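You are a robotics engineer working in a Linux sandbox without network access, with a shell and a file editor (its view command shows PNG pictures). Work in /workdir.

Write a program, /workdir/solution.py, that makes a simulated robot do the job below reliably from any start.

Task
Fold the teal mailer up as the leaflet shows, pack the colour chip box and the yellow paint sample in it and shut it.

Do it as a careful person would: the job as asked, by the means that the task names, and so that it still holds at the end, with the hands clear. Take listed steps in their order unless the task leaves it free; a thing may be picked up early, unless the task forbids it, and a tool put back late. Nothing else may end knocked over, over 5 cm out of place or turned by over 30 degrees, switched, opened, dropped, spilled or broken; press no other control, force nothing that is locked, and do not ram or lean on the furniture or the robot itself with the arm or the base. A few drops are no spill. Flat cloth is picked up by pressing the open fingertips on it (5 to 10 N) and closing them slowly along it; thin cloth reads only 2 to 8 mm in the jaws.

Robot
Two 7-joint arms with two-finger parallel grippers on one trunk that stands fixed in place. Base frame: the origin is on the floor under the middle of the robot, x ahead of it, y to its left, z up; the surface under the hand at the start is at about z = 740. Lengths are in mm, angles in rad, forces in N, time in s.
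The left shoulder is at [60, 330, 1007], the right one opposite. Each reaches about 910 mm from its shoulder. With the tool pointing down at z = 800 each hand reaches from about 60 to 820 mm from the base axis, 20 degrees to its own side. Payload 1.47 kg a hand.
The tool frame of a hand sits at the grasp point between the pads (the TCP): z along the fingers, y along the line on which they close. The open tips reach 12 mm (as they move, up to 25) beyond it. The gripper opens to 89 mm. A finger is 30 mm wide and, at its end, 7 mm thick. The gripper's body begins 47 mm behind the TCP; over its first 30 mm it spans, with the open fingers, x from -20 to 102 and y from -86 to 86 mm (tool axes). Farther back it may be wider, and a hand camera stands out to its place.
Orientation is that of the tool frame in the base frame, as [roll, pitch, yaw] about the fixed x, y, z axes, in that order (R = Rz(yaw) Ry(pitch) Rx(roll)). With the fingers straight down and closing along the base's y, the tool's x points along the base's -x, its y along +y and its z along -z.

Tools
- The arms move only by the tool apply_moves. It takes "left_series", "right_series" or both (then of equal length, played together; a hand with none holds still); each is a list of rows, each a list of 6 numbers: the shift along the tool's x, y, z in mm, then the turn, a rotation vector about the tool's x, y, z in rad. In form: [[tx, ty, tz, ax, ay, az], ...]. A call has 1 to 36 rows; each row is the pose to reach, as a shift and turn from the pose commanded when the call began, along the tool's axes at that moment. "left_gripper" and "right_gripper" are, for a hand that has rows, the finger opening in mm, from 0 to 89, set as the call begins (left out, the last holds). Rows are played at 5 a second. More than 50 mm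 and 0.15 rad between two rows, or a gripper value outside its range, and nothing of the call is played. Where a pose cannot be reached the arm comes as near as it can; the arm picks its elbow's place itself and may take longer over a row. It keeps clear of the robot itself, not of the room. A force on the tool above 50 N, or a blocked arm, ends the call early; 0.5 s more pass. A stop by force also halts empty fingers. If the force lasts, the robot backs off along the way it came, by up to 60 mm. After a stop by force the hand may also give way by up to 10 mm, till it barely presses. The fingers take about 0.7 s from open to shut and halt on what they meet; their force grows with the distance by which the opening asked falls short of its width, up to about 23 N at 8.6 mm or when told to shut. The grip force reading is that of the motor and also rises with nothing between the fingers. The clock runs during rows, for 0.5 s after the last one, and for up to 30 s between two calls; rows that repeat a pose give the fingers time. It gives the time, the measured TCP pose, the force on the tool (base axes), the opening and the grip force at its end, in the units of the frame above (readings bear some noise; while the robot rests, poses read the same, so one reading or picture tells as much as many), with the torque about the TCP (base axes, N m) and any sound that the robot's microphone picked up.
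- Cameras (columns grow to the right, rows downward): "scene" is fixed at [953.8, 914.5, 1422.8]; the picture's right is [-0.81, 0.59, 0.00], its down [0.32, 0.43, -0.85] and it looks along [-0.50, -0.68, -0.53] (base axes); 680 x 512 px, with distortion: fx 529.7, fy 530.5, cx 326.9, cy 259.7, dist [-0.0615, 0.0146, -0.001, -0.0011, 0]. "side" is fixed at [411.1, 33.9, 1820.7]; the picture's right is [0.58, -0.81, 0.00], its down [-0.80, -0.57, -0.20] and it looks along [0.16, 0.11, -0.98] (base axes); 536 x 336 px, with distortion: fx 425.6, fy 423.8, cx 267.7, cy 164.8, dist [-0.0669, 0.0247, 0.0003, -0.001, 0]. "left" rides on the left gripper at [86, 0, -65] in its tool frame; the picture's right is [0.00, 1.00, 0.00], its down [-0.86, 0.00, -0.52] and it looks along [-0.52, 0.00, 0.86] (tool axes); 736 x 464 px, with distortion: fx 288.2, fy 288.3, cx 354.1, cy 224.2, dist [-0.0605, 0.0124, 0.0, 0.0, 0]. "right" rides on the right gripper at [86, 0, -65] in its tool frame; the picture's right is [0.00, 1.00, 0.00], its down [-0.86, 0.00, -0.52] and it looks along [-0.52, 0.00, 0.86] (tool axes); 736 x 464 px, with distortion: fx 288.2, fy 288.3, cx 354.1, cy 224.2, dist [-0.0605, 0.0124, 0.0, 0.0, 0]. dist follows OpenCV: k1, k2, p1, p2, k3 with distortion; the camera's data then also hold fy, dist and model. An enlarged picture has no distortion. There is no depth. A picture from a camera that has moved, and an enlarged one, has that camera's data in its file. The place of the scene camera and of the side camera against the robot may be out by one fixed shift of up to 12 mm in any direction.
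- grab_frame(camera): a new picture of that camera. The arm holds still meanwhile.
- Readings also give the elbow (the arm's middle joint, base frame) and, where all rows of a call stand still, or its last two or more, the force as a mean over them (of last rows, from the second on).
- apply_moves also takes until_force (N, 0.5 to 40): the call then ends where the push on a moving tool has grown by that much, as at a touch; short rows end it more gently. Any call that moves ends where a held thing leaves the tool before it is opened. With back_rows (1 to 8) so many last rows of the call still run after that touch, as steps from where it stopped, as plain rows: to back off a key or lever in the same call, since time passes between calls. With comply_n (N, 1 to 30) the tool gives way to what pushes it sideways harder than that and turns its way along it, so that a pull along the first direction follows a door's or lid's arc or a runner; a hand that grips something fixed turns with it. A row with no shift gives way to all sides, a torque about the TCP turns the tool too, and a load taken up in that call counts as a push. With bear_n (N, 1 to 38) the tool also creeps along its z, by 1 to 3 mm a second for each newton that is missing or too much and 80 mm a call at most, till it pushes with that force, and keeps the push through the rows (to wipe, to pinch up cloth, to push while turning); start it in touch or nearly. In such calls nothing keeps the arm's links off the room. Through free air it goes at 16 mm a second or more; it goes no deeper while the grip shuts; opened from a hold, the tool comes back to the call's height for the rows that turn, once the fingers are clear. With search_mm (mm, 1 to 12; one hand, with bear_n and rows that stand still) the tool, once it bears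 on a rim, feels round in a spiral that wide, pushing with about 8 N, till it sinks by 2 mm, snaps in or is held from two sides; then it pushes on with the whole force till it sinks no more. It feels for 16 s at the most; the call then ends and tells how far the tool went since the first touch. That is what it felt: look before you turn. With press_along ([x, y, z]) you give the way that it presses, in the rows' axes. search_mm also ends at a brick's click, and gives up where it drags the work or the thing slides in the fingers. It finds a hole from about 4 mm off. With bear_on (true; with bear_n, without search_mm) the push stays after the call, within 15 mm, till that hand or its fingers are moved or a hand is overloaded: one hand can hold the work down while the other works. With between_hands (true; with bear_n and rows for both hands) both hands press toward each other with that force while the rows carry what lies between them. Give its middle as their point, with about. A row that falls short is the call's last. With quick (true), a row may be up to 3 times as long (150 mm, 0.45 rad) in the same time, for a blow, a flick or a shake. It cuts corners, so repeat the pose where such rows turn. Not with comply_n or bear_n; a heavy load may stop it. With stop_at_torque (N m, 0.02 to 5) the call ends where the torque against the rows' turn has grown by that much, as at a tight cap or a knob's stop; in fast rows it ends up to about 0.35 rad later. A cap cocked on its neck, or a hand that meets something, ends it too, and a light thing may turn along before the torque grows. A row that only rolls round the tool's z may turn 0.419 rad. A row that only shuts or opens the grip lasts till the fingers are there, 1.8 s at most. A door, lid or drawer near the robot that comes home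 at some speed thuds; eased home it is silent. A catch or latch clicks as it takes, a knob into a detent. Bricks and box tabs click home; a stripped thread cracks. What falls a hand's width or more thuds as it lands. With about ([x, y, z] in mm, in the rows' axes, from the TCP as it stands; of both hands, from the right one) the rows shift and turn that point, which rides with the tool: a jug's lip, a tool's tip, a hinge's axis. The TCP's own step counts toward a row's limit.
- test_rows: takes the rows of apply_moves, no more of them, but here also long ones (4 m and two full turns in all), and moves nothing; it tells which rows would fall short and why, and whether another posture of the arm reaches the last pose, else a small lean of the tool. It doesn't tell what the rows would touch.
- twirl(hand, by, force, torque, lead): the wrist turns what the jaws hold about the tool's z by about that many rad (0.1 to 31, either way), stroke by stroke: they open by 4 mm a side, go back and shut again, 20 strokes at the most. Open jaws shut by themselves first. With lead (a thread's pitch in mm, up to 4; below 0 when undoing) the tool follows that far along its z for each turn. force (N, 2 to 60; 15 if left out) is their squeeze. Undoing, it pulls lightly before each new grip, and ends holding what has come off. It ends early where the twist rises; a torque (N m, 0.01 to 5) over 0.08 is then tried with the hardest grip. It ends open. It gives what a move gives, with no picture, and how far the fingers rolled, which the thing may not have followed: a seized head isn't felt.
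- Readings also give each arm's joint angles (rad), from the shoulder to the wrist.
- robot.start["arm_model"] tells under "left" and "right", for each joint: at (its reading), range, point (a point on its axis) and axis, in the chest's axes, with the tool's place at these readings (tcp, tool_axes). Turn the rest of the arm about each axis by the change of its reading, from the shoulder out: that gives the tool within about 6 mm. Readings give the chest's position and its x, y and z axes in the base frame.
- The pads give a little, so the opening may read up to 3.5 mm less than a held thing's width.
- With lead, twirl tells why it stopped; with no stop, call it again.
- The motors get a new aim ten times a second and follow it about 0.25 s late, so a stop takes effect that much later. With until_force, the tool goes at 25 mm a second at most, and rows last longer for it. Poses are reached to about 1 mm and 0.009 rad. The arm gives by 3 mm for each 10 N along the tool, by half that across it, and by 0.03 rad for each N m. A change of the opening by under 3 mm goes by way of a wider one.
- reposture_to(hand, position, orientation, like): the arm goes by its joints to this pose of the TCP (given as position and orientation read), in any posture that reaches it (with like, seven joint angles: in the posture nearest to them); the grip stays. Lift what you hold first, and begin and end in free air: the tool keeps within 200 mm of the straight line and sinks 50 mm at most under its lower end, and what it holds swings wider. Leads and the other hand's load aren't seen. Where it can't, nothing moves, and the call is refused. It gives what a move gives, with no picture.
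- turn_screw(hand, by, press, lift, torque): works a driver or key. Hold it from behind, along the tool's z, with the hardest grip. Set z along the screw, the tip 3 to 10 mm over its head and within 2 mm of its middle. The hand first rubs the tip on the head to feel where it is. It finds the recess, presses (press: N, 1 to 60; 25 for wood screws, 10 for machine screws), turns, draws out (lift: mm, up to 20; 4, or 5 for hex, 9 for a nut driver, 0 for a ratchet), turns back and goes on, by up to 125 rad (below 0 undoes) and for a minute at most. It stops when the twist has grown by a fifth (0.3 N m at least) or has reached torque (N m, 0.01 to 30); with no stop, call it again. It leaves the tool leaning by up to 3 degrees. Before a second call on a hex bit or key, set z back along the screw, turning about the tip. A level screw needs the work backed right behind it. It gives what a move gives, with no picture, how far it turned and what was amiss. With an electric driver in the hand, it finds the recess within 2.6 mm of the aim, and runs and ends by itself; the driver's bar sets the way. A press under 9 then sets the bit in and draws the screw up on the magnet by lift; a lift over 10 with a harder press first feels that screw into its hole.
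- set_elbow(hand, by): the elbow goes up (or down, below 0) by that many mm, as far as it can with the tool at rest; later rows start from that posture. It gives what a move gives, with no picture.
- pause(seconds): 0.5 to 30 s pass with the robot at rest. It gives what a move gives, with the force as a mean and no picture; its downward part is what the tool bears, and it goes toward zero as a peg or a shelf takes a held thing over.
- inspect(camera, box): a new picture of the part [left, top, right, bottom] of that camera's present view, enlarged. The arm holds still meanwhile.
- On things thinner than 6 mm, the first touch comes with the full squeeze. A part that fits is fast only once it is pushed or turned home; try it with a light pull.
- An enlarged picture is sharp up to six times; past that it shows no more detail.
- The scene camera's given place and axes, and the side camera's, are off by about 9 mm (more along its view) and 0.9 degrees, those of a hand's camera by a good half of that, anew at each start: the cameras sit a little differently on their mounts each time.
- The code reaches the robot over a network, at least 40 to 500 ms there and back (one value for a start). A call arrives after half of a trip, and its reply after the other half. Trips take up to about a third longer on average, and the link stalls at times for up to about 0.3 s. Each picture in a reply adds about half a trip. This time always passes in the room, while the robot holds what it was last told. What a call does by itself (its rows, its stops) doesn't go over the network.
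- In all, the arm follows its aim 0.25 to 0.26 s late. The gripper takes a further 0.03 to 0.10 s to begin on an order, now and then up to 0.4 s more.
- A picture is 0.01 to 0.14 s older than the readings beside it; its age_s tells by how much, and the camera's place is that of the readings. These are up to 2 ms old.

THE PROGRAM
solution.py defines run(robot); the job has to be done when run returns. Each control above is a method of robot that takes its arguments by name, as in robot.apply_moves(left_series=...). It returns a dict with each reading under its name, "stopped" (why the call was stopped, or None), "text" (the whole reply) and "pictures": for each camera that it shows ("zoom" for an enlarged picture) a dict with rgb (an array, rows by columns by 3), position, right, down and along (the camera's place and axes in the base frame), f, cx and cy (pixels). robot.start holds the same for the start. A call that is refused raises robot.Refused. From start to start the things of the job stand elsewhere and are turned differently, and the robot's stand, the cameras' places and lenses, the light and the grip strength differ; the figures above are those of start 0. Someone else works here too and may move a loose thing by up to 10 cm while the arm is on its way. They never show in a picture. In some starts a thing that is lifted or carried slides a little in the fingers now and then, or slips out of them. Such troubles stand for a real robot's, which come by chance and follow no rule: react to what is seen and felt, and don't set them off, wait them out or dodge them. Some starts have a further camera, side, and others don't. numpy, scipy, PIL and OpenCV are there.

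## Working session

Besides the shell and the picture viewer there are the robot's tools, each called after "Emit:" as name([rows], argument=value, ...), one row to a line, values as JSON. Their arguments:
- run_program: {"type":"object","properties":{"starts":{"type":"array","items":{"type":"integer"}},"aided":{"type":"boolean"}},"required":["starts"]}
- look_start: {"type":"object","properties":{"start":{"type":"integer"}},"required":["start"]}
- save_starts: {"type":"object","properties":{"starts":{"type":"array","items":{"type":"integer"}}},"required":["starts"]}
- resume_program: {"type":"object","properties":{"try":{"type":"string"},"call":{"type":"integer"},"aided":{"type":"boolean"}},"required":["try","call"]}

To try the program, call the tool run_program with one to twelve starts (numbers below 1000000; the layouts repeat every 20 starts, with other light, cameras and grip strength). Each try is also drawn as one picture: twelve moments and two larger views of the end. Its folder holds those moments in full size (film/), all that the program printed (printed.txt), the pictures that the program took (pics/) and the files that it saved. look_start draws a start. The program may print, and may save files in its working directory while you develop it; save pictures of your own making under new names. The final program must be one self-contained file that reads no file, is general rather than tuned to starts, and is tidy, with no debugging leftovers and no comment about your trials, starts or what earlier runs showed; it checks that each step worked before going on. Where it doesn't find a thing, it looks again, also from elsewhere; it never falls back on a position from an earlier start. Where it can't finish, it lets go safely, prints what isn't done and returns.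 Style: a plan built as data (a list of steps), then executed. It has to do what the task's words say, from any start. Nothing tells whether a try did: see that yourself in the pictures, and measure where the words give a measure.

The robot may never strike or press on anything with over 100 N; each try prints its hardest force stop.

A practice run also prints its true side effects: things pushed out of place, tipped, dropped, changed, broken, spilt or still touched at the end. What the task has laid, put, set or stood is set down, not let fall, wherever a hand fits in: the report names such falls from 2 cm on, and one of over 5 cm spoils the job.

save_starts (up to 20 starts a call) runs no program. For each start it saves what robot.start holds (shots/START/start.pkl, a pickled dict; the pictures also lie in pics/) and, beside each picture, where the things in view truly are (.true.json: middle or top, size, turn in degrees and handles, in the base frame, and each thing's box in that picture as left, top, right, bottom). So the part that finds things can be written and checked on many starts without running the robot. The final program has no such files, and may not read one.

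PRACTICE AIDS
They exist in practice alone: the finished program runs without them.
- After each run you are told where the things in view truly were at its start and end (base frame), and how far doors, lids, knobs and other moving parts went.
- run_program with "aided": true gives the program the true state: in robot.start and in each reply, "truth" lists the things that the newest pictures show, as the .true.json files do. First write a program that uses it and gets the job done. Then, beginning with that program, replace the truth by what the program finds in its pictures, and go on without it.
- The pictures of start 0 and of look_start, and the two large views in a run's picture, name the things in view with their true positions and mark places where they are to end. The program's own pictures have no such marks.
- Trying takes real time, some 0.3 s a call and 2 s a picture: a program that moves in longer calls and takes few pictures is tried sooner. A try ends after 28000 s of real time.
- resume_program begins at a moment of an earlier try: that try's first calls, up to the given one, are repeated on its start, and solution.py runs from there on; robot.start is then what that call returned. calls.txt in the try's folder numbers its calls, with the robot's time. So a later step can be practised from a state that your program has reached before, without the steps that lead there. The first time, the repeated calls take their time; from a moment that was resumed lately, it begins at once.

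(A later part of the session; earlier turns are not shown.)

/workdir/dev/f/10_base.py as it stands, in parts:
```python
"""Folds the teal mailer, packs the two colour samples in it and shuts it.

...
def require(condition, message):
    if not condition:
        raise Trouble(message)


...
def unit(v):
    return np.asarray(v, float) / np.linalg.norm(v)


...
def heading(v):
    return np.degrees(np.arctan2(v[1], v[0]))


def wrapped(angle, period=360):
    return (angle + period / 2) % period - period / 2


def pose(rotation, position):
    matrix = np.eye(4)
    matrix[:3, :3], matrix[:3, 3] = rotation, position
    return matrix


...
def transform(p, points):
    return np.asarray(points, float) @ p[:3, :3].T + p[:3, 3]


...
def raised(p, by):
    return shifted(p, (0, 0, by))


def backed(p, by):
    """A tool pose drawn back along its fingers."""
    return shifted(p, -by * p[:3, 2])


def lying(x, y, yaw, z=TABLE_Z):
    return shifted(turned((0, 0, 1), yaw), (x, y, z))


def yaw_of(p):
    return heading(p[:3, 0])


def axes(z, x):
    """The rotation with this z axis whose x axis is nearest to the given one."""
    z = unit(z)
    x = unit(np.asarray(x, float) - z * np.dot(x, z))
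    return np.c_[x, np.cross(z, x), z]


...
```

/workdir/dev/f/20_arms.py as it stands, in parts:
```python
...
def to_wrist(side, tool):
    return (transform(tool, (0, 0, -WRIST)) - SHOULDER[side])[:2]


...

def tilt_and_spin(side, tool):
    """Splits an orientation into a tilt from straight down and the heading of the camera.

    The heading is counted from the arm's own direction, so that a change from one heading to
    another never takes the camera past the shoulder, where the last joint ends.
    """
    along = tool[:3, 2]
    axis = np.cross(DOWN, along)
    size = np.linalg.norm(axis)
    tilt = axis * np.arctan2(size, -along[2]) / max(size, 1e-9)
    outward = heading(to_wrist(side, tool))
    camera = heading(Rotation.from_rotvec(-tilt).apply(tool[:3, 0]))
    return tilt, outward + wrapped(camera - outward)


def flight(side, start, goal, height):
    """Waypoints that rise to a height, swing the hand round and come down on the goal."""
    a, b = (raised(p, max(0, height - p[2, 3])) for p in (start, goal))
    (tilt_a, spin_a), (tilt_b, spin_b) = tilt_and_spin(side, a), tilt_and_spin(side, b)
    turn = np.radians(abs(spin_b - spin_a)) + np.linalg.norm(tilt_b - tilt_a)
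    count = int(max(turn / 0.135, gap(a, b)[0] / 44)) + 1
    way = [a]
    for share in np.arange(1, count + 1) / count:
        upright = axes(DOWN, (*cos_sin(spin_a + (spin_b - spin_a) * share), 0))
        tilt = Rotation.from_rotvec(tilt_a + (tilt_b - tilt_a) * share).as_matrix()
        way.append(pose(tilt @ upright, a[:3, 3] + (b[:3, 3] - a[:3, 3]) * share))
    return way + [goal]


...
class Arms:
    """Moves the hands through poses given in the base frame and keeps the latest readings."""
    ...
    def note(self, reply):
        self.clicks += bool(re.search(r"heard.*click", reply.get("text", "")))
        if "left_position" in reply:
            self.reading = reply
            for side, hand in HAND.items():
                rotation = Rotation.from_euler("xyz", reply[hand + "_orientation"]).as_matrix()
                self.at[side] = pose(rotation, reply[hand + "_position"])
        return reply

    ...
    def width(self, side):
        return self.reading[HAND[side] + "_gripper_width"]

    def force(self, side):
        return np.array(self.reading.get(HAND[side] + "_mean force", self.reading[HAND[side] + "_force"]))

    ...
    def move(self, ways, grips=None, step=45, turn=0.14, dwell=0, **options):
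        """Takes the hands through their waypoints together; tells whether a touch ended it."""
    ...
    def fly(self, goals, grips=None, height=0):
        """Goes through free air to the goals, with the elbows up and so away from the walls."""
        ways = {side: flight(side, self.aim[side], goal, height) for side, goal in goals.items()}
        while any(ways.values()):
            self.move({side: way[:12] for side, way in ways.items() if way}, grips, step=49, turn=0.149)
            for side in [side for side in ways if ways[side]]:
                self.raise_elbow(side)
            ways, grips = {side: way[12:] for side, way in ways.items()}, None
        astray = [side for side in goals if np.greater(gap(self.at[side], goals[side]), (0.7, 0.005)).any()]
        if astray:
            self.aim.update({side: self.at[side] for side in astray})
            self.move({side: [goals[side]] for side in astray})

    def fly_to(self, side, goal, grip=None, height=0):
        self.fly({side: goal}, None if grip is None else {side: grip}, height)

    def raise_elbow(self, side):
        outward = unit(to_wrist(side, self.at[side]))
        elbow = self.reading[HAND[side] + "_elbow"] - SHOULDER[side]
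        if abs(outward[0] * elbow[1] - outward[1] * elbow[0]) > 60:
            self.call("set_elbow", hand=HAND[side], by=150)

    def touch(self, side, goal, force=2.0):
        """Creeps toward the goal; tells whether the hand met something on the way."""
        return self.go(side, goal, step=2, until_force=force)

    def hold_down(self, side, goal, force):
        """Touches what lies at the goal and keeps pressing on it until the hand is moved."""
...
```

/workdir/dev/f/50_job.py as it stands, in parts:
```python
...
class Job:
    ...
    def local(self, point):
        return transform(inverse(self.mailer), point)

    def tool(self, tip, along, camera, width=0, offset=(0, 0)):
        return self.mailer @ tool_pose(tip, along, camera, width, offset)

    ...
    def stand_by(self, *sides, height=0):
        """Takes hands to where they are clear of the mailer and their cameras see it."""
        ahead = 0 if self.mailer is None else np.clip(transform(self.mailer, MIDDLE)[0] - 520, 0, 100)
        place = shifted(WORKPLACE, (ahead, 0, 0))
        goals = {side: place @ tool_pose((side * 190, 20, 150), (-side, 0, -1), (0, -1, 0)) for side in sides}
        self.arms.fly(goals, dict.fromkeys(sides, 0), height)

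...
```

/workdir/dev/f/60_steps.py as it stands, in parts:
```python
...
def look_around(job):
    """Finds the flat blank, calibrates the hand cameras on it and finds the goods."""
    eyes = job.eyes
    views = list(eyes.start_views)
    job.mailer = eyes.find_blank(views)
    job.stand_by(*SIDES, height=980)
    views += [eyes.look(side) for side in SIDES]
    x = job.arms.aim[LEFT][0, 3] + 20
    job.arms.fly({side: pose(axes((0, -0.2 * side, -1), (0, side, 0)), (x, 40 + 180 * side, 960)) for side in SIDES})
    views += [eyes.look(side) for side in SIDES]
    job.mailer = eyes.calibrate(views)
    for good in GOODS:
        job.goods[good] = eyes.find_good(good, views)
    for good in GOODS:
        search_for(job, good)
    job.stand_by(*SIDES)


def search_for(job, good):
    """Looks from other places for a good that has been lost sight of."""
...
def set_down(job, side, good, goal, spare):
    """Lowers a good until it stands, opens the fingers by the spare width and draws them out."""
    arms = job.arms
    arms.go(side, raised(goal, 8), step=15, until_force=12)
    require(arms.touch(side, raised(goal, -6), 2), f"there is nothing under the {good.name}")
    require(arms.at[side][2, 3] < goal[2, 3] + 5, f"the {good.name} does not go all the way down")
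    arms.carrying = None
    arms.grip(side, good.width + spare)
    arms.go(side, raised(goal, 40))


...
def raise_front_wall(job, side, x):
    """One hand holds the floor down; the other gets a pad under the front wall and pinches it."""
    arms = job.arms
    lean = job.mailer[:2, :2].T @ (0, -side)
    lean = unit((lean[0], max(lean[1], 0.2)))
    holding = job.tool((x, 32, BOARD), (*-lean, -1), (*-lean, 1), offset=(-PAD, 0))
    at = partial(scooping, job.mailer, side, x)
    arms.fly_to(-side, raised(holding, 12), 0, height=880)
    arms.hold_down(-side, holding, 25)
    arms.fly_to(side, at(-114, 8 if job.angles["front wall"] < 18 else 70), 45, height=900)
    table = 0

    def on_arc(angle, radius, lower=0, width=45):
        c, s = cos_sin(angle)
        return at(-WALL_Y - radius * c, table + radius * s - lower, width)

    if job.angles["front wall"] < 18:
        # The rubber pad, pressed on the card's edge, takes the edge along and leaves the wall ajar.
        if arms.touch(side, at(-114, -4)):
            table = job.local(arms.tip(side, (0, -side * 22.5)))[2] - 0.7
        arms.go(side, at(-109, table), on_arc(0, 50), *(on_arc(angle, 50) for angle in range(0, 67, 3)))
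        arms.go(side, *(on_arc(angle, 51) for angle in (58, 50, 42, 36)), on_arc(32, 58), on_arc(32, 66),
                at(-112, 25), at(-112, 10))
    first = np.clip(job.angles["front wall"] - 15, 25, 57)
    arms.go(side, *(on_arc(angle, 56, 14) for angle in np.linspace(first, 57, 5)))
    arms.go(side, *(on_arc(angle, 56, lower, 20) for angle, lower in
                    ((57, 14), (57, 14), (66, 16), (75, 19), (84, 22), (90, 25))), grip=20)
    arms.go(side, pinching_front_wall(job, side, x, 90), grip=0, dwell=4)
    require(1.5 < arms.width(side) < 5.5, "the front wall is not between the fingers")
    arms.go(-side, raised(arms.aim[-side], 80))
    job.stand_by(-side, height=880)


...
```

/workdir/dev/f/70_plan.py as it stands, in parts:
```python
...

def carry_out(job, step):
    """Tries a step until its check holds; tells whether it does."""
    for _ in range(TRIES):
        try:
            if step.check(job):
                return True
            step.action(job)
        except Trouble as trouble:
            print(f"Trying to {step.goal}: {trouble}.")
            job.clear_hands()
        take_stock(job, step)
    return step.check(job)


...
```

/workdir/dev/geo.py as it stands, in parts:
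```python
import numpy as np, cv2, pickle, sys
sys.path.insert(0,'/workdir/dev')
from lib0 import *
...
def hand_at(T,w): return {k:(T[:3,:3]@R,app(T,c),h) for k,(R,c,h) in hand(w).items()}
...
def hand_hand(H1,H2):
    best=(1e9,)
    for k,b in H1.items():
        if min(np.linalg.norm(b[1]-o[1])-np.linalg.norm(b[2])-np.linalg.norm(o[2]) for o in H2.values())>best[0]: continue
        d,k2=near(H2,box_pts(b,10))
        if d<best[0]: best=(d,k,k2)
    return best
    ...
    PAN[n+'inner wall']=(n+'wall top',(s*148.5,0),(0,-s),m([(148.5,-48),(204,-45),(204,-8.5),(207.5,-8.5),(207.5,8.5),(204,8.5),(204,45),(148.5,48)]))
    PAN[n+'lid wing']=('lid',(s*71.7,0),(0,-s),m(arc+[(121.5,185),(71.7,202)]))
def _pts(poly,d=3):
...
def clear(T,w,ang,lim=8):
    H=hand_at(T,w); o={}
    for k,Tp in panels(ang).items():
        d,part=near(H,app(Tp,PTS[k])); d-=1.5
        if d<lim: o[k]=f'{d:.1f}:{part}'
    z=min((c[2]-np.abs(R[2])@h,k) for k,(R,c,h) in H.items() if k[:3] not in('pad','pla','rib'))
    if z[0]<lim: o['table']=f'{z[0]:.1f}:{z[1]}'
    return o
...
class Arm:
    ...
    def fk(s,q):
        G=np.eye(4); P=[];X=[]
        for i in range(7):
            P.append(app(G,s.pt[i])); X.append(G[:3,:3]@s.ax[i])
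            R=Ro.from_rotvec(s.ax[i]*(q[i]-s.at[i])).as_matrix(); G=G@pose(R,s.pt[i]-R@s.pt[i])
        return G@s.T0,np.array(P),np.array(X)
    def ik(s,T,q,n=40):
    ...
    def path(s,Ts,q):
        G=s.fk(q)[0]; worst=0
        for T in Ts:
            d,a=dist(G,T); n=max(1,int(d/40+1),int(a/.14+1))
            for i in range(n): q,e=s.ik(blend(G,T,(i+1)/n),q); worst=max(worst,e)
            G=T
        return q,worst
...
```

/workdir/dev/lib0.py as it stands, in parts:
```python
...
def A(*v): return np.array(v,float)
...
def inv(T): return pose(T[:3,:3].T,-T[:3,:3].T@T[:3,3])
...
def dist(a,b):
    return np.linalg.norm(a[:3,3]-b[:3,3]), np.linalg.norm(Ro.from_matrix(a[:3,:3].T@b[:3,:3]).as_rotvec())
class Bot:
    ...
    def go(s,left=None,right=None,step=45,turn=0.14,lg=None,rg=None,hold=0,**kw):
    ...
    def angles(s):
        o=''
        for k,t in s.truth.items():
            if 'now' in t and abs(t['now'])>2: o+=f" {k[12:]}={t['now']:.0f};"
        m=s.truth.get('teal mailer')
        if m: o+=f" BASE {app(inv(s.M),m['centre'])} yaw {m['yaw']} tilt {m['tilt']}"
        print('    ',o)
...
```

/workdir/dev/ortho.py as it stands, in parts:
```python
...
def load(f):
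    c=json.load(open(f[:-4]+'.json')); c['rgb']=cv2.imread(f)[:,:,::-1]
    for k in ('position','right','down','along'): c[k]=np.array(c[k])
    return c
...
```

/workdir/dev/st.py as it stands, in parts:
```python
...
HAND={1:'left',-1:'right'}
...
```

```bash
cd /workdir && cat > dev/log.py <<'EOF'


# ---- DEV: logging, dumps -------------------------------------------------------------------
import pickle, time as _time
DEV = dict(truth={}, shots=[], label='', job=None, elbow=0, log=open('log.txt', 'w'), seen=set(), t0=_time.process_time(), ncall=0)
SHORT = (('outer wall', 'h1'), ('wall top', 'h2'), ('inner wall', 'h3'), ('front ear', 'fe'), ('back ear', 'be'), ('front wall', 'FW'), ('back wall', 'BW'), ('tuck flap', 'tuck'), ('left ', 'L'), ('right ', 'R'))
def LOG(*a):
    print(*a, file=DEV['log'], flush=True)
def short(n):
    for a, b in SHORT: n = n.replace(a, b)
    return n
def our_name(n):
    n = n[12:].replace('lid wing', 'wing')
    return n.replace('left', '@').replace('right', 'left').replace('@', 'right')
def true_angles():
    return {our_name(k): t['now'] for k, t in DEV['truth'].items() if 'now' in t and k.startswith('teal mailer ')}
def true_pose():
    m = DEV['truth'].get('teal mailer')
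    if not m: return None
    ys = [m['yaw']]
    for k, o in (('front wall', 180), ('back wall', 0), ('right outer wall', -90), ('left outer wall', 90), ('lid', 0), ('tuck flap', 0)):
        t = DEV['truth'].get('teal mailer ' + k)
        if t and t['stamp'] == m['stamp']: ys.append(m['yaw'] + wrapped(heading(t['axis']) - o - m['yaw']))
    return lying(*m['centre'][:2], np.mean(ys))
def true_good(g):
    t = DEV['truth'].get(g.name)
    return t and lying(*t['centre'][:2], t['yaw'], t['foot_top_z'][0])
def xy(p):
    return 'None' if p is None else f"({p[0,3]:.1f},{p[1,3]:.1f},{yaw_of(p):.1f})"
def angs(a):
    return ' '.join(f"{short(k)}={v:.0f}" for k, v in a.items() if abs(v) > 3.5)
_note = Arms.note
def note(self, reply):
    _note(self, reply)
    tr = reply.get('truth')
    if tr:
        for t in (tr['things'] if isinstance(tr, dict) else tr):
            DEV['truth'][t['name']] = dict(t, stamp=DEV.get('moves', 0))
    for ln in reply.get('text', '').split('\n'):
        if ln.startswith('heard') or 'out of reach' in ln or (ln.startswith('stopped') and 'changed by as much' not in ln): LOG('   !', DEV['ncall'], ln[:170])
    if 'right_elbow' in reply: DEV['elbow'] = min(DEV['elbow'], reply['right_elbow'][1])
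    return reply
Arms.note = note
_call = Arms.call
def call(self, control, **a):
    DEV['ncall'] += 1
    if control not in ('grab_frame', 'inspect'): DEV['moves'] = DEV.get('moves', 0) + 1
    before = self.reading
    r = _call(self, control, **a)
    job = DEV['job']
    if control == 'set_elbow':
        LOG('   elbow', a['hand'], np.round(before[a['hand'] + '_elbow']), np.round(r[a['hand'] + '_elbow']), r['stopped'] or '')
    if control == 'apply_moves' and job is not None and job.mailer is not None:
        o = ''
        for s in SIDES:
            if HAND[s] + '_series' in a or np.linalg.norm(self.force(s)) > 2.5:
                o += f" {HAND[s][0].upper()}{np.round(job.local(self.tip(s)), 1).tolist()} F{np.round(job.mailer[:3, :3].T @ self.force(s), 1).tolist()} w{self.width(s)}"
        import sys
        f = sys._getframe(1); names = []
        while f and f.f_code.co_name != 'carry_out':
            if f.f_code.co_name not in ('move', 'go', 'call', 'fly_to'): names.append(f.f_code.co_name)
            f = f.f_back
        LOG(f"  {DEV['ncall']} {'<'.join(names[:2])}{o} E{r['right_elbow'][1]:.0f}")
    if control == 'grab_frame':
        DEV['shots'].append(dict(label=DEV['label'], camera=a['camera'], picture=r['pictures'][a['camera']], moves=DEV['moves'] if 'moves' in DEV else 0,
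                                 at=dict(self.at), width={s: self.width(s) for s in SIDES}, truth=dict(DEV['truth']), ncall=DEV['ncall'],
                                 mailer=None if job is None else job.mailer, angles=None if job is None else dict(job.angles)))
    return r
Arms.call = call
_init = Job.__init__
def init(self, robot):
    _init(self, robot); DEV['job'] = self
    DEV['start'] = dict(pictures=robot.start['pictures'], at=dict(self.arms.at), truth=dict(DEV['truth']))
Job.__init__ = init
_stock = take_stock
def take_stock(job, step):
    _stock(job, step)
    o = f"== {step.goal} call {DEV['ncall']} t={job.arms.reading['time_s']:.0f} cpu={_time.process_time() - DEV['t0']:.0f} E{DEV['elbow']:.0f} clicks {job.arms.clicks} M{xy(job.mailer)} {angs(job.angles)} | " + ' '.join(xy(p) for p in job.goods.values())
    LOG(o); DEV['elbow'] = 0
    if DEV['truth']: LOG(f"   true M{xy(true_pose())} {angs(true_angles())} | " + ' '.join(xy(true_good(g)) for g in GOODS))
    with open(f"state_{DEV['ncall']}.pkl", 'wb') as f: pickle.dump(dict(mailer=job.mailer, angles=job.angles, goods={g.name: p for g, p in job.goods.items()}, eyes=getattr(job.eyes, 'correction', None), goal=step.goal), f)
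_carry = carry_out
def carry_out(job, step):
    DEV['label'] = step.goal
    if DEV.get('stop') and step.goal.startswith(DEV['stop']): return False
    return _carry(job, step)
_print = print
def print(*a, **k):
    if 'file' not in k: _print(*a, file=DEV['log'], flush=True)
    _print(*a, **k)
_run = run
def run(robot):
    try:
        _run(robot)
    finally:
        with open('shots.pkl', 'wb') as f: pickle.dump(dict(start=DEV.get('start'), shots=DEV['shots']), f)
EOF
cat > dev/aid.py <<'EOF'


# ---- DEV: truth in place of vision ---------------------------------------------------------
class Eyes:
    def __init__(self, arms, pictures):
        self.arms = arms; self.start_views = []
    def look(self, side):
        self.arms.call('grab_frame', camera=HAND[side])
    def fixed_views(self):
        self.arms.call('grab_frame', camera='scene'); return []
    def find_blank(self, views): return true_pose()
    def calibrate(self, views): return true_pose()
    def find_good(self, good, views, near=None): return true_good(good)
    def measure_mailer(self, views, mailer, angles, changed):
        self.fixed_views()
        fresh = {our_name(k): t['now'] for k, t in DEV['truth'].items() if 'now' in t and t['stamp'] == DEV['moves']}
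        return true_pose(), {**angles, **fresh}
EOF
cat > dev/mock.py <<'EOF'
import sys, pickle, json, glob, numpy as np, os
sys.path.insert(0,'/workdir/dev'); os.chdir('/tmp')
import geo
from scipy.spatial.transform import Rotation as Ro
src=''.join(open(f).read() for f in sorted(glob.glob('/workdir/dev/f/[1-7]*.py')))
S={}; exec(compile(src,'sol','exec'),S)
NAME={1:'left',-1:'right'}
def caller():
    f=sys._getframe(2); n=[]
    while f and f.f_code.co_name!='carry_out':
        if f.f_code.co_name not in('move','go','call','fly_to'): n.append(f.f_code.co_name+':%d'%f.f_lineno)
        f=f.f_back
    return n
class Robot:
    class Refused(Exception): pass
    def __init__(s,k,until):
        s.st=pickle.load(open(f'/workdir/shots/{k}/start.pkl','rb')); s.T={}; s.q={}; s.w={}; s.arm={}; s.t=0; s.rep={}; s.n=0
        for h in NAME.values():
            s.T[h]=geo.pose(Ro.from_euler('xyz',s.st[h+'_orientation']).as_matrix(),s.st[h+'_position']); s.q[h]=np.array(s.st[h+'_joint angles']); s.w[h]=89; s.arm[h]=geo.Arm(h)
        s.start=dict(s.reply(),pictures={})
    def reply(s,stopped=None):
        r=dict(stopped=stopped,text='',time_s=s.t)
        for h in NAME.values():
            r[h+'_position']=s.T[h][:3,3].tolist(); r[h+'_orientation']=Ro.from_matrix(s.T[h][:3,:3]).as_euler('xyz').tolist(); r[h+'_force']=[0,0,0]
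            r[h+'_gripper_width']=s.w[h]; r[h+'_elbow']=s.arm[h].fk(s.q[h])[1][3].tolist()
        return r
    def warn(s,kind,val,info):
        k=(kind,'<'.join(s.who[:2]))
        if k not in s.rep or val<s.rep[k][0]: s.rep[k]=(round(val,1),info)
    def set_elbow(s,hand,by):
        T=s.T[hand]; q=s.q[hand].copy()
        for i in range(25):
            q2=q.copy(); q2[2]*=0.85; q2,e=s.arm[hand].ik(T,q2)
            if e<1e-3 and s.arm[hand].fk(q2)[1][3][2]>=s.arm[hand].fk(q)[1][3][2]-.01: q=q2
        s.q[hand]=q; return s.reply()
    def apply_moves(s,**a):
        s.who=caller(); s.n+=1; T0=dict(s.T); N=None
        for h in NAME.values():
            if h+'_gripper' in a: assert 0<=a[h+'_gripper']<=89 and h+'_series' in a; s.w[h]=a[h+'_gripper']
            if h+'_series' in a: assert N in(None,len(a[h+'_series'])); N=len(a[h+'_series'])
        assert 1<=N<=36; s.t+=N/5+.8
        for i in range(N):
            for h in NAME.values():
                if h+'_series' not in a: continue
                r=np.array(a[h+'_series'][i]); T=T0[h]@geo.pose(Ro.from_rotvec(r[3:]).as_matrix(),r[:3]); d,an=geo.dist(s.T[h],T); assert d<=50 and an<=.15,(d,an,s.who)
                s.T[h]=T; s.q[h],e=s.arm[h].ik(T,s.q[h],12)
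                if e>3e-3: s.warn('reach '+h,-e*300,np.round(s.q[h],1).tolist())
                P=s.arm[h].fk(s.q[h])[1]
                if h=='right' and min(P[3][1],P[5][1])<-410: s.warn('wall',min(P[3][1],P[5][1]),'elbow' if P[3][1]<P[5][1] else 'wrist')
            if i%3==0 or i==N-1:
                if np.linalg.norm(s.T['left'][:3,3]-s.T['right'][:3,3])<300:
                    d=geo.hand_hand(*[geo.hand_at(s.T[h],s.w[h]) for h in NAME.values()])
                    if d[0]<15: s.warn('hands',d[0],d[1:])
                job=S['JOB']
                if CHECK and job.mailer is not None and any(w.startswith(('fly','stand')) for w in s.who):
                    ang={k.replace('left','@').replace('right','left').replace('@','right').replace('wing','lid wing'):v for k,v in job.angles.items()}
                    for h in NAME.values():
                        if h+'_series' in a and s.T[h][2,3]<1080:
                            for k,v in geo.clear(geo.inv(job.mailer)@s.T[h],s.w[h],ang,6).items(): s.warn('clear '+h+' '+k,float(v.split(':')[0]),v)
        return s.reply('touch' if 'until_force' in a else None)
def trial(k,until):
    T={}
    for f in glob.glob(f'/workdir/shots/{k}/pics/*.true.json'):
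        for t in json.load(open(f))['things']: T[t['name']]=t
    P=lambda n:S['lying'](*T[n]['centre'][:2],T[n]['yaw'])
    class Eyes:
        def __init__(s,*a): s.start_views=[]
        def look(s,side): pass
        def fixed_views(s): return []
        def find_blank(s,v): return P('teal mailer')
        calibrate=find_blank
        def find_good(s,g,v,near=None): return near if near is not None else P(g.name)
        def measure_mailer(s,v,m,a,c): return m,a
    S['Eyes']=Eyes; S['require']=lambda *a:None
    r=Robot(k,until); job=S['JOB']=S['Job'](r); did=[]
    for st in S['PLAN']:
        if until and st.goal.startswith(until): break
        t=r.t; ok=S['carry_out'](job,st)
        if r.t>t: did.append(st.goal[:14]+('' if ok else ' FAILED'))
        if st.goal.startswith('find'): info=f"way {[g.name[:3] for g in S['goods_in_the_way'](job)]} push {S['push_needed'](job.mailer)} scoop {np.round(S['scoop_choice'](job.mailer)).tolist()}"
        if st.goal.startswith('move'): info+=f" parked {[np.round(p[:2,3]).tolist() for p in job.goods.values()]}"
    print(k,f'{r.t:.0f}s {r.n} calls',info,[d for d in did if 'FAILED' in d])
    for kk,v in r.rep.items(): print('    ',kk,v)
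if __name__=='__main__':
    until=sys.argv[1] if sys.argv[1]!='-' else None; CHECK=not until
    for k in sys.argv[2:]: trial(int(k),until)
EOF
time python3 dev/mock.py - 9
```

```text
9 570s 271 calls way ['yel', 'col'] push 0 scoop [398.0, 1.0, -28.0] parked [[540.0, 345.0], [540.0, -265.0]] []
     ('hands', 'raise_front_wall:628<fold_front_wall:659') (np.float64(10.0), ('ok2+', 'cam'))
     ('hands', 'raise_front_wall:633<fold_front_wall:659') (np.float64(15.0), ('ink+', 'body1'))
     ('hands', 'raise_front_wall:637<fold_front_wall:659') (np.float64(-1.7), ('body2', 'body1'))
     ('hands', 'fly:267<stand_by:415') (np.float64(-6.0), ('body3', 'body1'))
     ('hands', 'shut_lid:971') (np.float64(10.3), ('ok2-', 'ok1-'))
real	0m54.998s
user	0m53.986s
sys	0m0.597s
```

```bash
cd /workdir && python3 - <<'E'
import re
p='dev/f/60_steps.py'; s=open(p).read()
s=s.replace("lean = unit((lean[0], max(lean[1], 0.2)))","lean = unit((lean[0], max(lean[1], 0.55)))")
s=s.replace("holding = job.tool((x, 32, BOARD)","holding = job.tool((x, 34, BOARD)")
s=s.replace("""    arms.go(-side, raised(arms.aim[-side], 80))
    job.stand_by(-side, height=880)""","""    arms.go(-side, backed(raised(arms.aim[-side], 15), 110))
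    job.stand_by(-side, height=880)""")
open(p,'w').write(s)
E
(python3 dev/mock.py "fold up the back" 0 1 2 3 4 5 6 7 8 9 > /tmp/m1.txt 2>&1 &  python3 dev/mock.py "fold up the back" 10 11 12 13 14 15 16 17 18 19 > /tmp/m2.txt 2>&1; wait); cat /tmp/m1.txt /tmp/m2.txt | sed 's/np.float64//g'
```

```text
/workdir/dev/geo.py:125: RuntimeWarning: divide by zero encountered in scalar divide
  dq*=min(1,0.3/np.abs(dq).max()); q=np.clip(q+dq,s.lim[:,0],s.lim[:,1])
0 109s 48 calls way ['col'] push 0 scoop [438.0, 1.0, 28.0] parked [[574.0, 381.0], [540.0, -265.0]] []
     ('hands', 'raise_front_wall:628<fold_front_wall:659') ((9.1), ('ok2+', 'cam'))
1 152s 68 calls way ['yel', 'col'] push 120 scoop [764.0, -1.0, -28.0] parked [[540.0, 345.0], [540.0, -265.0]] []
     ('hands', 'raise_front_wall:628<fold_front_wall:659') ((9.1), ('cam', 'ok2-'))
2 89s 36 calls way [] push 0 scoop [522.0, -1.0, 28.0] parked [[589.0, 459.0], [542.0, -325.0]] []
     ('hands', 'raise_front_wall:628<fold_front_wall:659') ((9.3), ('cam', 'ok2-'))
3 100s 39 calls way [] push 80 scoop [763.0, 1.0, -28.0] parked [[530.0, 342.0], [489.0, -320.0]] []
     ('hands', 'raise_front_wall:628<fold_front_wall:659') ((9.4), ('ok2+', 'cam'))
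     ('wall', 'fly:267<stand_by:415') ((-435.2), 'elbow')
4 85s 35 calls way [] push 0 scoop [611.0, 1.0, 28.0] parked [[745.0, 291.0], [533.0, -356.0]] []
     ('hands', 'raise_front_wall:628<fold_front_wall:659') ((8.9), ('ok2+', 'cam'))
5 110s 48 calls way ['yel'] push 0 scoop [408.0, -1.0, -28.0] parked [[540.0, 345.0], [577.0, -394.0]] []
     ('wall', 'fly:267<stand_by:415') ((-555.7), 'elbow')
     ('reach right', 'fly:267<stand_by:415') ((-414.4), [3.1, -2.0, 0.2, 2.2, -0.3, 2.8, -3.0])
     ('reach right', 'fly:267<look_around:448') ((-401.3), [3.1, -2.0, 0.3, 2.0, -0.1, 2.9, -3.0])
     ('wall', 'fly:267<look_around:448') ((-484.9), 'wrist')
     ('reach right', 'fly:267<raise_front_wall:617') ((-414.4), [3.1, -2.0, 0.2, 2.2, -0.3, 2.8, -3.0])
     ('wall', 'fly:267<raise_front_wall:617') ((-441.1), 'wrist')
     ('reach right', 'touch:287<raise_front_wall:626') ((-193.4), [2.7, -2.0, -1.3, 2.5, -1.8, 2.2, -3.0])
     ('reach right', 'raise_front_wall:628<fold_front_wall:659') ((-203.9), [2.8, -2.0, -1.1, 2.4, -1.7, 2.3, -3.0])
     ('hands', 'raise_front_wall:628<fold_front_wall:659') ((8.5), ('cam', 'ok2-'))
     ('reach right', 'raise_front_wall:629<fold_front_wall:659') ((-201.3), [2.8, -2.0, -1.2, 2.4, -1.7, 2.3, -3.0])
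     ('reach right', 'raise_front_wall:632<fold_front_wall:659') ((-201.4), [2.8, -2.0, -1.2, 2.4, -1.8, 2.3, -3.0])
     ('reach right', 'raise_front_wall:633<fold_front_wall:659') ((-209.4), [2.8, -2.0, -1.2, 2.4, -1.8, 2.3, -3.0])
     ('reach right', 'raise_front_wall:635<fold_front_wall:659') ((-205.0), [2.9, -2.0, -1.1, 2.3, -1.7, 2.4, -3.0])
     ('reach right', 'carry_mailer:650<fold_front_wall:661') ((-591.8), [3.1, -2.0, -0.8, 2.1, 0.6, 2.8, -3.1])
     ('reach right', 'fold_front_wall:665') ((-496.1), [3.1, -2.0, -0.6, 1.2, 3.1, 2.2, -1.1])
     ('reach right', 'fold_front_wall:667') ((-420.9), [3.1, -2.0, -1.1, 1.2, 3.1, 2.0, -0.3])
     ('reach right', 'fold_front_wall:670') ((-505.1), [3.1, -2.0, -0.6, 1.2, 3.1, 2.2, -1.1])
     ('reach right', 'grip:260<fold_front_wall:672') ((-347.9), [3.1, -2.0, -1.0, 1.8, 3.1, 2.6, -1.1])
     ('reach right', 'fold_front_wall:673') ((-336.9), [3.1, -2.0, -1.0, 1.8, 3.1, 2.6, -1.2])
6 107s 47 calls way ['yel'] push 0 scoop [425.0, -1.0, -28.0] parked [[540.0, 345.0], [704.0, -349.0]] []
     ('wall', 'fly:267<stand_by:415') ((-570.4), 'wrist')
     ('hands', 'raise_front_wall:628<fold_front_wall:659') ((8.9), ('cam', 'ok2-'))
7 107s 47 calls way ['yel'] push 0 scoop [500.0, 1.0, 28.0] parked [[540.0, 345.0], [547.0, -385.0]] []
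     ('hands', 'raise_front_wall:628<fold_front_wall:659') ((11.6), ('ok2+', 'cam'))
8 109s 48 calls way ['col'] push 0 scoop [528.0, -1.0, -28.0] parked [[486.0, 456.0], [540.0, -265.0]] []
     ('hands', 'raise_front_wall:628<fold_front_wall:659') ((8.2), ('cam', 'ok2-'))
     ('hands', 'raise_front_wall:629<fold_front_wall:659') ((14.8), ('cam', 'ok2-'))
9 139s 61 calls way ['yel', 'col'] push 0 scoop [398.0, 1.0, -28.0] parked [[540.0, 345.0], [540.0, -265.0]] []
     ('hands', 'raise_front_wall:628<fold_front_wall:659') ((9.6), ('ok2+', 'cam'))
10 109s 48 calls way ['col'] push 0 scoop [598.0, 1.0, 28.0] parked [[401.0, 401.0], [540.0, -265.0]] []
     ('hands', 'raise_front_wall:628<fold_front_wall:659') ((8.9), ('ok2+', 'cam'))
11 109s 47 calls way ['yel'] push 0 scoop [699.0, 1.0, 28.0] parked [[540.0, 345.0], [758.0, -391.0]] []
     ('wall', 'fly:267<stand_by:415') ((-497.5), 'wrist')
     ('hands', 'raise_front_wall:628<fold_front_wall:659') ((9.6), ('ok2+', 'cam'))
12 108s 47 calls way ['yel'] push 0 scoop [664.0, -1.0, -28.0] parked [[540.0, 345.0], [538.0, -492.0]] []
     ('wall', 'fly:267<stand_by:415') ((-435.8), 'elbow')
     ('hands', 'fly:267<raise_front_wall:615') ((-4.8), ('cam', 'body1'))
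     ('hands', 'touch:287<hold_down:291') ((-3.4), ('cam', 'rib+'))
     ('hands', 'hold_down:295<raise_front_wall:616') ((-2.6), ('cam', 'rib+'))
     ('hands', 'fly:267<raise_front_wall:617') ((-2.8), ('cam', 'plate+'))
     ('hands', 'raise_front_wall:628<fold_front_wall:659') ((9.1), ('cam', 'ok2-'))
13 128s 58 calls way ['yel', 'col'] push 0 scoop [420.0, -1.0, 28.0] parked [[540.0, 345.0], [540.0, -265.0]] []
     ('hands', 'raise_front_wall:628<fold_front_wall:659') ((9.2), ('cam', 'ok2-'))
14 108s 47 calls way ['yel'] push 0 scoop [533.0, 1.0, 28.0] parked [[540.0, 345.0], [597.0, -401.0]] []
     ('wall', 'fly:267<stand_by:415') ((-507.0), 'elbow')
     ('wall', 'fly:267<look_around:448') ((-426.5), 'elbow')
     ('wall', 'fly:267<raise_front_wall:615') ((-491.5), 'elbow')
     ('wall', 'touch:287<hold_down:291') ((-492.0), 'elbow')
     ('wall', 'hold_down:295<raise_front_wall:616') ((-492.0), 'elbow')
     ('hands', 'raise_front_wall:628<fold_front_wall:659') ((10.2), ('ok2+', 'cam'))
     ('wall', 'raise_front_wall:637<fold_front_wall:659') ((-510.6), 'elbow')
15 105s 46 calls way ['col'] push 0 scoop [514.0, -1.0, -28.0] parked [[465.0, 400.0], [540.0, -265.0]] []
     ('hands', 'raise_front_wall:628<fold_front_wall:659') ((11.5), ('cam', 'ok2-'))
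16 134s 60 calls way ['yel', 'col'] push 0 scoop [541.0, -1.0, 28.0] parked [[540.0, 345.0], [540.0, -265.0]] []
     ('hands', 'raise_front_wall:628<fold_front_wall:659') ((9.1), ('cam', 'ok2-'))
17 113s 48 calls way ['yel'] push 0 scoop [389.0, -1.0, 28.0] parked [[540.0, 345.0], [581.0, -314.0]] []
     ('wall', 'fly:267<stand_by:415') ((-442.0), 'elbow')
     ('hands', 'raise_front_wall:628<fold_front_wall:659') ((9.3), ('cam', 'ok2-'))
18 112s 49 calls way ['yel'] push 0 scoop [662.0, -1.0, -28.0] parked [[540.0, 345.0], [633.0, -284.0]] []
     ('wall', 'fly:267<stand_by:415') ((-424.3), 'elbow')
     ('hands', 'raise_front_wall:628<fold_front_wall:659') ((8.4), ('cam', 'ok2-'))
19 127s 56 calls way ['col'] push 40 scoop [716.0, 1.0, 28.0] parked [[666.0, 409.0], [540.0, -265.0]] []
     ('wall', 'fly:267<stand_by:415') ((-434.1), 'wrist')
     ('hands', 'raise_front_wall:628<fold_front_wall:659') ((9.4), ('ok2+', 'cam'))
```

```bash
cd /workdir && python3 - <<'E'
p='dev/f/20_arms.py'; s=open(p).read()
s=s.replace('''def tilt_and_spin(side, tool):
    """Splits an orientation into a tilt from straight down and the heading of the camera.

    The heading is counted from the arm's own direction, so that a change from one heading to
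    another never takes the camera past the shoulder, where the last joint ends.
    """''','''def tilt_and_spin(side, tool, roll=0):
    """Splits an orientation into a tilt from straight down and the heading of the camera.

    The heading is counted from the arm's own direction and the last joint's roll, so that a
    change from one heading to another never takes that joint past its end.
    """''')
s=s.replace("    outward = heading(to_wrist(side, tool))\n","    expected = heading(to_wrist(side, tool)) - np.degrees(roll)\n")
s=s.replace("return tilt, outward + wrapped(camera - outward)","return tilt, expected + wrapped(camera - expected)")
s=s.replace("def flight(side, start, goal, height):","def flight(side, start, roll, goal, height):")
s=s.replace("= tilt_and_spin(side, a), tilt_and_spin(side, b)","= tilt_and_spin(side, a, roll / 2), tilt_and_spin(side, b)")
s=s.replace("ways = {side: flight(side, self.aim[side], goal, height) for side, goal in goals.items()}",
"""ways = {side: flight(side, self.aim[side], self.reading[HAND[side] + "_joint angles"][-1], goal, height)
                for side, goal in goals.items()}""")
s=s.replace("way[:12]","way[:9]").replace("way[12:]","way[9:]")
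s=s.replace('''    def raise_elbow(self, side):''','''    def reposture(self, side, goal):
        """Goes by the joints to a goal high in the air, into the posture with the elbow on top."""
        outward = np.radians(heading(to_wrist(side, goal)))
        roll = outward - np.radians(tilt_and_spin(side, goal)[1])
        reply = self.call("reposture_to", hand=HAND[side], position=goal[:3, 3].tolist(),
                          orientation=Rotation.from_matrix(goal[:3, :3]).as_euler("xyz").tolist(),
                          like=[float(outward), 0.2, 0.0, 2.0, 0.0, 1.0, float(roll)])
        self.aim[side] = self.at[side]
        require(not reply["stopped"], reply["stopped"])

    def raise_elbow(self, side):''')
open(p,'w').write(s)
p='dev/f/60_steps.py'; s=open(p).read()
a=s.index("    job.stand_by(*SIDES, height=980)"); b=s.index("    job.mailer = eyes.calibrate(views)")
s=s[:a]+'''    x = np.clip(transform(job.mailer, MIDDLE)[0], 520, 620)
    for side in sorted(SIDES, key=lambda hand: abs(job.arms.at[hand][1, 3] - 40)):
        job.arms.reposture(side, pose(axes((0, -0.2 * side, -1), (0, side, 0)), (x, 40 + 180 * side, 980)))
    job.arms.move({}, dict.fromkeys(SIDES, 0), dwell=2)
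    views += [eyes.look(side) for side in SIDES]
    job.stand_by(*SIDES)
    views += [eyes.look(side) for side in SIDES]
'''+s[b:]
s=s.replace("""        search_for(job, good)
    job.stand_by(*SIDES)
""","""        search_for(job, good)
""")
s=s.replace("""    arms.fly_to(-side, raised(holding, 12), 0, height=880)
    arms.hold_down(-side, holding, 25)
    arms.fly_to(side, at(-114, 8 if job.angles["front wall"] < 18 else 70), 45, height=900)
""","""    arms.fly({-side: raised(holding, 110), side: at(-150, 130)}, {-side: 0, side: 45}, height=880)
    arms.fly({-side: raised(holding, 12), side: at(-114, 70)})
    arms.hold_down(-side, holding, 25)
""")
s=s.replace("""        if arms.touch(side, at(-114, -4)):""","""        arms.go(side, at(-114, 7))
        if arms.touch(side, at(-114, -4)):""")
open(p,'w').write(s)
p='dev/mock.py'; s=open(p).read()
s=s.replace("r[h+'_gripper_width']=s.w[h];","r[h+'_gripper_width']=s.w[h]; r[h+'_joint angles']=s.q[h].tolist();")
s=s.replace("    def set_elbow(s,hand,by):\n        T=s.T[hand]; q=s.q[hand].copy()","""    def reposture_to(s,hand,position,orientation,like):
        s.who=caller(); s.T[hand]=geo.pose(Ro.from_euler('xyz',orientation).as_matrix(),position); s.q[hand],e=s.arm[hand].ik(s.T[hand],like,80)
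        if e>3e-3: s.warn('repost',-e*300,'')
        return s.reply()
    def set_elbow(s,hand,by):
        T=s.T[hand]; q=s.q[hand].copy(); A=s.arm[hand]
        for i in range(60):
            G,P,X=A.fk(q); J=np.vstack([np.cross(X,G[:3,3]-P).T/300,X.T]); n=np.linalg.svd(J)[2][-1]
            g=np.array([np.cross(X[k],P[3]-P[k])[2] if k<3 else 0 for k in range(7)])@n
            if abs(g)<3: break
            q,e=A.ik(T,q+n*np.sign(g)*min(.08,abs(g)/300))
        s.q[hand]=q; return s.reply()
    def old(s,hand,by):
        T=s.T[hand]; q=s.q[hand].copy()""")
s=s.replace("if d[0]<15: s.warn","if d[0]<7: s.warn")
open(p,'w').write(s)
E
sed -i 's|dq\*=min(1,0.3/np.abs(dq).max())|dq*=min(1,0.3/(1e-9+np.abs(dq).max()))|' dev/geo.py
(python3 dev/mock.py "fold up the back" 0 1 2 3 4 5 6 7 8 9 > /tmp/m1.txt 2>&1 &  python3 dev/mock.py "fold up the back" 10 11 12 13 14 15 16 17 18 19 > /tmp/m2.txt 2>&1; wait); cat /tmp/m1.txt /tmp/m2.txt | sed 's/np.float64//g' | cut -c1-150
```

```text
0 95s 45 calls way ['col'] push 0 scoop [438.0, 1.0, 28.0] parked [[574.0, 381.0], [540.0, -265.0]] []
1 139s 66 calls way ['yel', 'col'] push 120 scoop [764.0, -1.0, -28.0] parked [[540.0, 345.0], [540.0, -265.0]] []
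2 74s 33 calls way [] push 0 scoop [522.0, -1.0, 28.0] parked [[589.0, 459.0], [542.0, -325.0]] []
3 90s 41 calls way [] push 80 scoop [763.0, 1.0, -28.0] parked [[530.0, 342.0], [489.0, -320.0]] []
     ('reach left', 'fly:268<raise_front_wall:627') ((-10.8), [0.4, 1.2, 0.0, 0.3, -0.0, 1.7, -1.6])
     ('reach left', 'fly:268<raise_front_wall:628') ((-28.5), [0.3, 1.4, 1.5, 0.3, -1.4, 1.9, -1.4])
     ('reach left', 'raise_front_wall:638<fold_front_wall:672') ((-32.6), [0.3, 1.5, 1.5, 0.3, -1.4, 1.8, -1.4])
     ('reach left', 'touch:298<raise_front_wall:639') ((-32.7), [0.3, 1.5, 1.5, 0.3, -1.5, 1.7, -1.4])
     ('reach left', 'raise_front_wall:641<fold_front_wall:672') ((-62.9), [0.3, 1.5, 1.5, 0.3, -1.4, 1.9, -1.4])
     ('reach left', 'raise_front_wall:642<fold_front_wall:672') ((-58.2), [0.3, 1.5, 1.5, 0.3, -1.4, 1.9, -1.4])
     ('reach left', 'raise_front_wall:645<fold_front_wall:672') ((-56.2), [0.3, 1.5, 1.5, 0.3, -1.4, 1.8, -1.4])
     ('reach left', 'raise_front_wall:646<fold_front_wall:672') ((-69.6), [0.3, 1.5, 1.5, 0.3, -1.4, 1.9, -1.4])
     ('reach left', 'raise_front_wall:648<fold_front_wall:672') ((-84.3), [0.3, 1.5, 1.5, 0.3, -1.4, 1.8, -1.4])
     ('wall', 'fly:268<stand_by:426') ((-478.8), 'elbow')
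     ('reach left', 'carry_mailer:663<fold_front_wall:674') ((-172.0), [0.3, 1.5, 1.2, 0.3, -1.0, 1.8, -1.4])
     ('reach left', 'fold_front_wall:678') ((-328.2), [0.3, 1.5, 1.2, 0.3, -1.2, 1.4, -1.4])
     ('reach left', 'fold_front_wall:680') ((-330.6), [0.3, 1.5, 1.2, 0.3, -1.2, 1.4, -1.4])
     ('reach left', 'fold_front_wall:683') ((-328.2), [0.3, 1.5, 1.2, 0.3, -1.2, 1.4, -1.4])
     ('reach left', 'grip:260<fold_front_wall:685') ((-118.4), [0.6, 1.5, -0.2, 0.3, 0.2, 1.4, -1.1])
     ('reach left', 'fold_front_wall:686') ((-155.2), [0.6, 1.5, -0.7, 0.3, 0.6, 1.4, -1.1])
     ('reach left', 'fly:268<stand_by:426') ((-302.5), [0.7, 1.5, -1.2, 0.3, 1.3, 1.4, -0.9])
4 73s 33 calls way [] push 0 scoop [611.0, 1.0, 28.0] parked [[745.0, 291.0], [533.0, -356.0]] []
5 97s 46 calls way ['yel'] push 0 scoop [408.0, -1.0, -28.0] parked [[540.0, 345.0], [577.0, -394.0]] []
6 93s 44 calls way ['yel'] push 0 scoop [425.0, -1.0, -28.0] parked [[540.0, 345.0], [704.0, -349.0]] []
7 95s 45 calls way ['yel'] push 0 scoop [500.0, 1.0, 28.0] parked [[540.0, 345.0], [547.0, -385.0]] []
8 95s 45 calls way ['col'] push 0 scoop [528.0, -1.0, -28.0] parked [[486.0, 456.0], [540.0, -265.0]] []
9 127s 62 calls way ['yel', 'col'] push 0 scoop [398.0, 1.0, -28.0] parked [[540.0, 345.0], [540.0, -265.0]] []
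10 96s 46 calls way ['col'] push 0 scoop [598.0, 1.0, 28.0] parked [[401.0, 401.0], [540.0, -265.0]] []
11 96s 45 calls way ['yel'] push 0 scoop [699.0, 1.0, 28.0] parked [[540.0, 345.0], [758.0, -391.0]] []
12 94s 44 calls way ['yel'] push 0 scoop [664.0, -1.0, -28.0] parked [[540.0, 345.0], [538.0, -492.0]] []
     ('reach right', 'fold_front_wall:683') ((-56.1), [0.8, 1.5, -1.7, 0.4, -1.4, -1.6, 1.9])
     ('reach right', 'grip:260<fold_front_wall:685') ((-56.1), [0.8, 1.5, -1.7, 0.4, -1.4, -1.6, 1.9])
     ('reach right', 'fold_front_wall:686') ((-65.1), [0.8, 1.5, -1.9, 0.4, -1.3, -1.7, 1.9])
     ('reach right', 'fly:268<stand_by:426') ((-87.5), [0.8, 1.5, -2.1, 0.4, -1.1, -1.7, 2.0])
13 115s 57 calls way ['yel', 'col'] push 0 scoop [420.0, -1.0, 28.0] parked [[540.0, 345.0], [540.0, -265.0]] []
14 95s 45 calls way ['yel'] push 0 scoop [533.0, 1.0, 28.0] parked [[540.0, 345.0], [597.0, -401.0]] []
15 93s 45 calls way ['col'] push 0 scoop [514.0, -1.0, -28.0] parked [[465.0, 400.0], [540.0, -265.0]] []
16 122s 59 calls way ['yel', 'col'] push 0 scoop [541.0, -1.0, 28.0] parked [[540.0, 345.0], [540.0, -265.0]] []
17 100s 48 calls way ['yel'] push 0 scoop [389.0, -1.0, 28.0] parked [[540.0, 345.0], [581.0, -314.0]] []
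18 99s 47 calls way ['yel'] push 0 scoop [662.0, -1.0, -28.0] parked [[540.0, 345.0], [633.0, -284.0]] []
19 114s 54 calls way ['col'] push 40 scoop [716.0, 1.0, 28.0] parked [[666.0, 409.0], [540.0, -265.0]] []
     ('reach left', 'fly:268<raise_front_wall:627') ((-2.8), [0.2, 1.2, 0.0, 0.4, 0.0, 1.7, -1.0])
     ('reach left', 'fly:268<raise_front_wall:628') ((-78.3), [0.2, 1.2, 0.1, 0.3, 0.0, 1.6, -1.0])
     ('reach left', 'raise_front_wall:638<fold_front_wall:672') ((-135.5), [0.2, 1.2, 0.1, 0.3, 0.0, 1.6, -1.0])
     ('reach left', 'touch:298<raise_front_wall:639') ((-146.0), [0.2, 1.2, 0.1, 0.3, 0.0, 1.6, -1.0])
     ('reach left', 'raise_front_wall:641<fold_front_wall:672') ((-149.8), [0.2, 1.2, 0.1, 0.3, 0.0, 1.6, -1.0])
     ('reach left', 'raise_front_wall:642<fold_front_wall:672') ((-133.2), [0.2, 1.2, 0.1, 0.3, 0.0, 1.6, -1.0])
     ('reach left', 'raise_front_wall:645<fold_front_wall:672') ((-140.5), [0.2, 1.2, 0.1, 0.3, 0.0, 1.6, -1.0])
     ('reach left', 'raise_front_wall:646<fold_front_wall:672') ((-136.3), [0.3, 1.2, 0.1, 0.3, 0.0, 1.6, -1.0])
     ('reach left', 'raise_front_wall:648<fold_front_wall:672') ((-128.5), [0.3, 1.2, 0.1, 0.3, -0.0, 1.6, -0.9])
     ('reach left', 'carry_mailer:663<fold_front_wall:674') ((-191.1), [0.4, 1.2, 0.1, 0.3, -0.1, 1.6, -0.8])
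     ('reach left', 'fold_front_wall:678') ((-317.2), [0.5, 1.2, 0.2, 0.3, -0.4, 1.6, -0.9])
     ('reach left', 'fold_front_wall:680') ((-325.7), [0.5, 1.2, 0.2, 0.3, -0.4, 1.6, -0.9])
     ('reach left', 'fold_front_wall:683') ((-317.2), [0.5, 1.2, 0.2, 0.3, -0.4, 1.6, -0.9])
     ('reach left', 'grip:260<fold_front_wall:685') ((-146.1), [0.4, 1.2, 0.1, 0.3, -0.1, 1.6, -1.1])
     ('reach left', 'fold_front_wall:686') ((-126.9), [0.4, 1.2, 0.1, 0.3, -0.1, 1.6, -1.1])
     ('reach left', 'fly:268<stand_by:426') ((-250.9), [-0.2, 1.2, 0.4, 0.3, 0.3, 1.6, 0.0])
```

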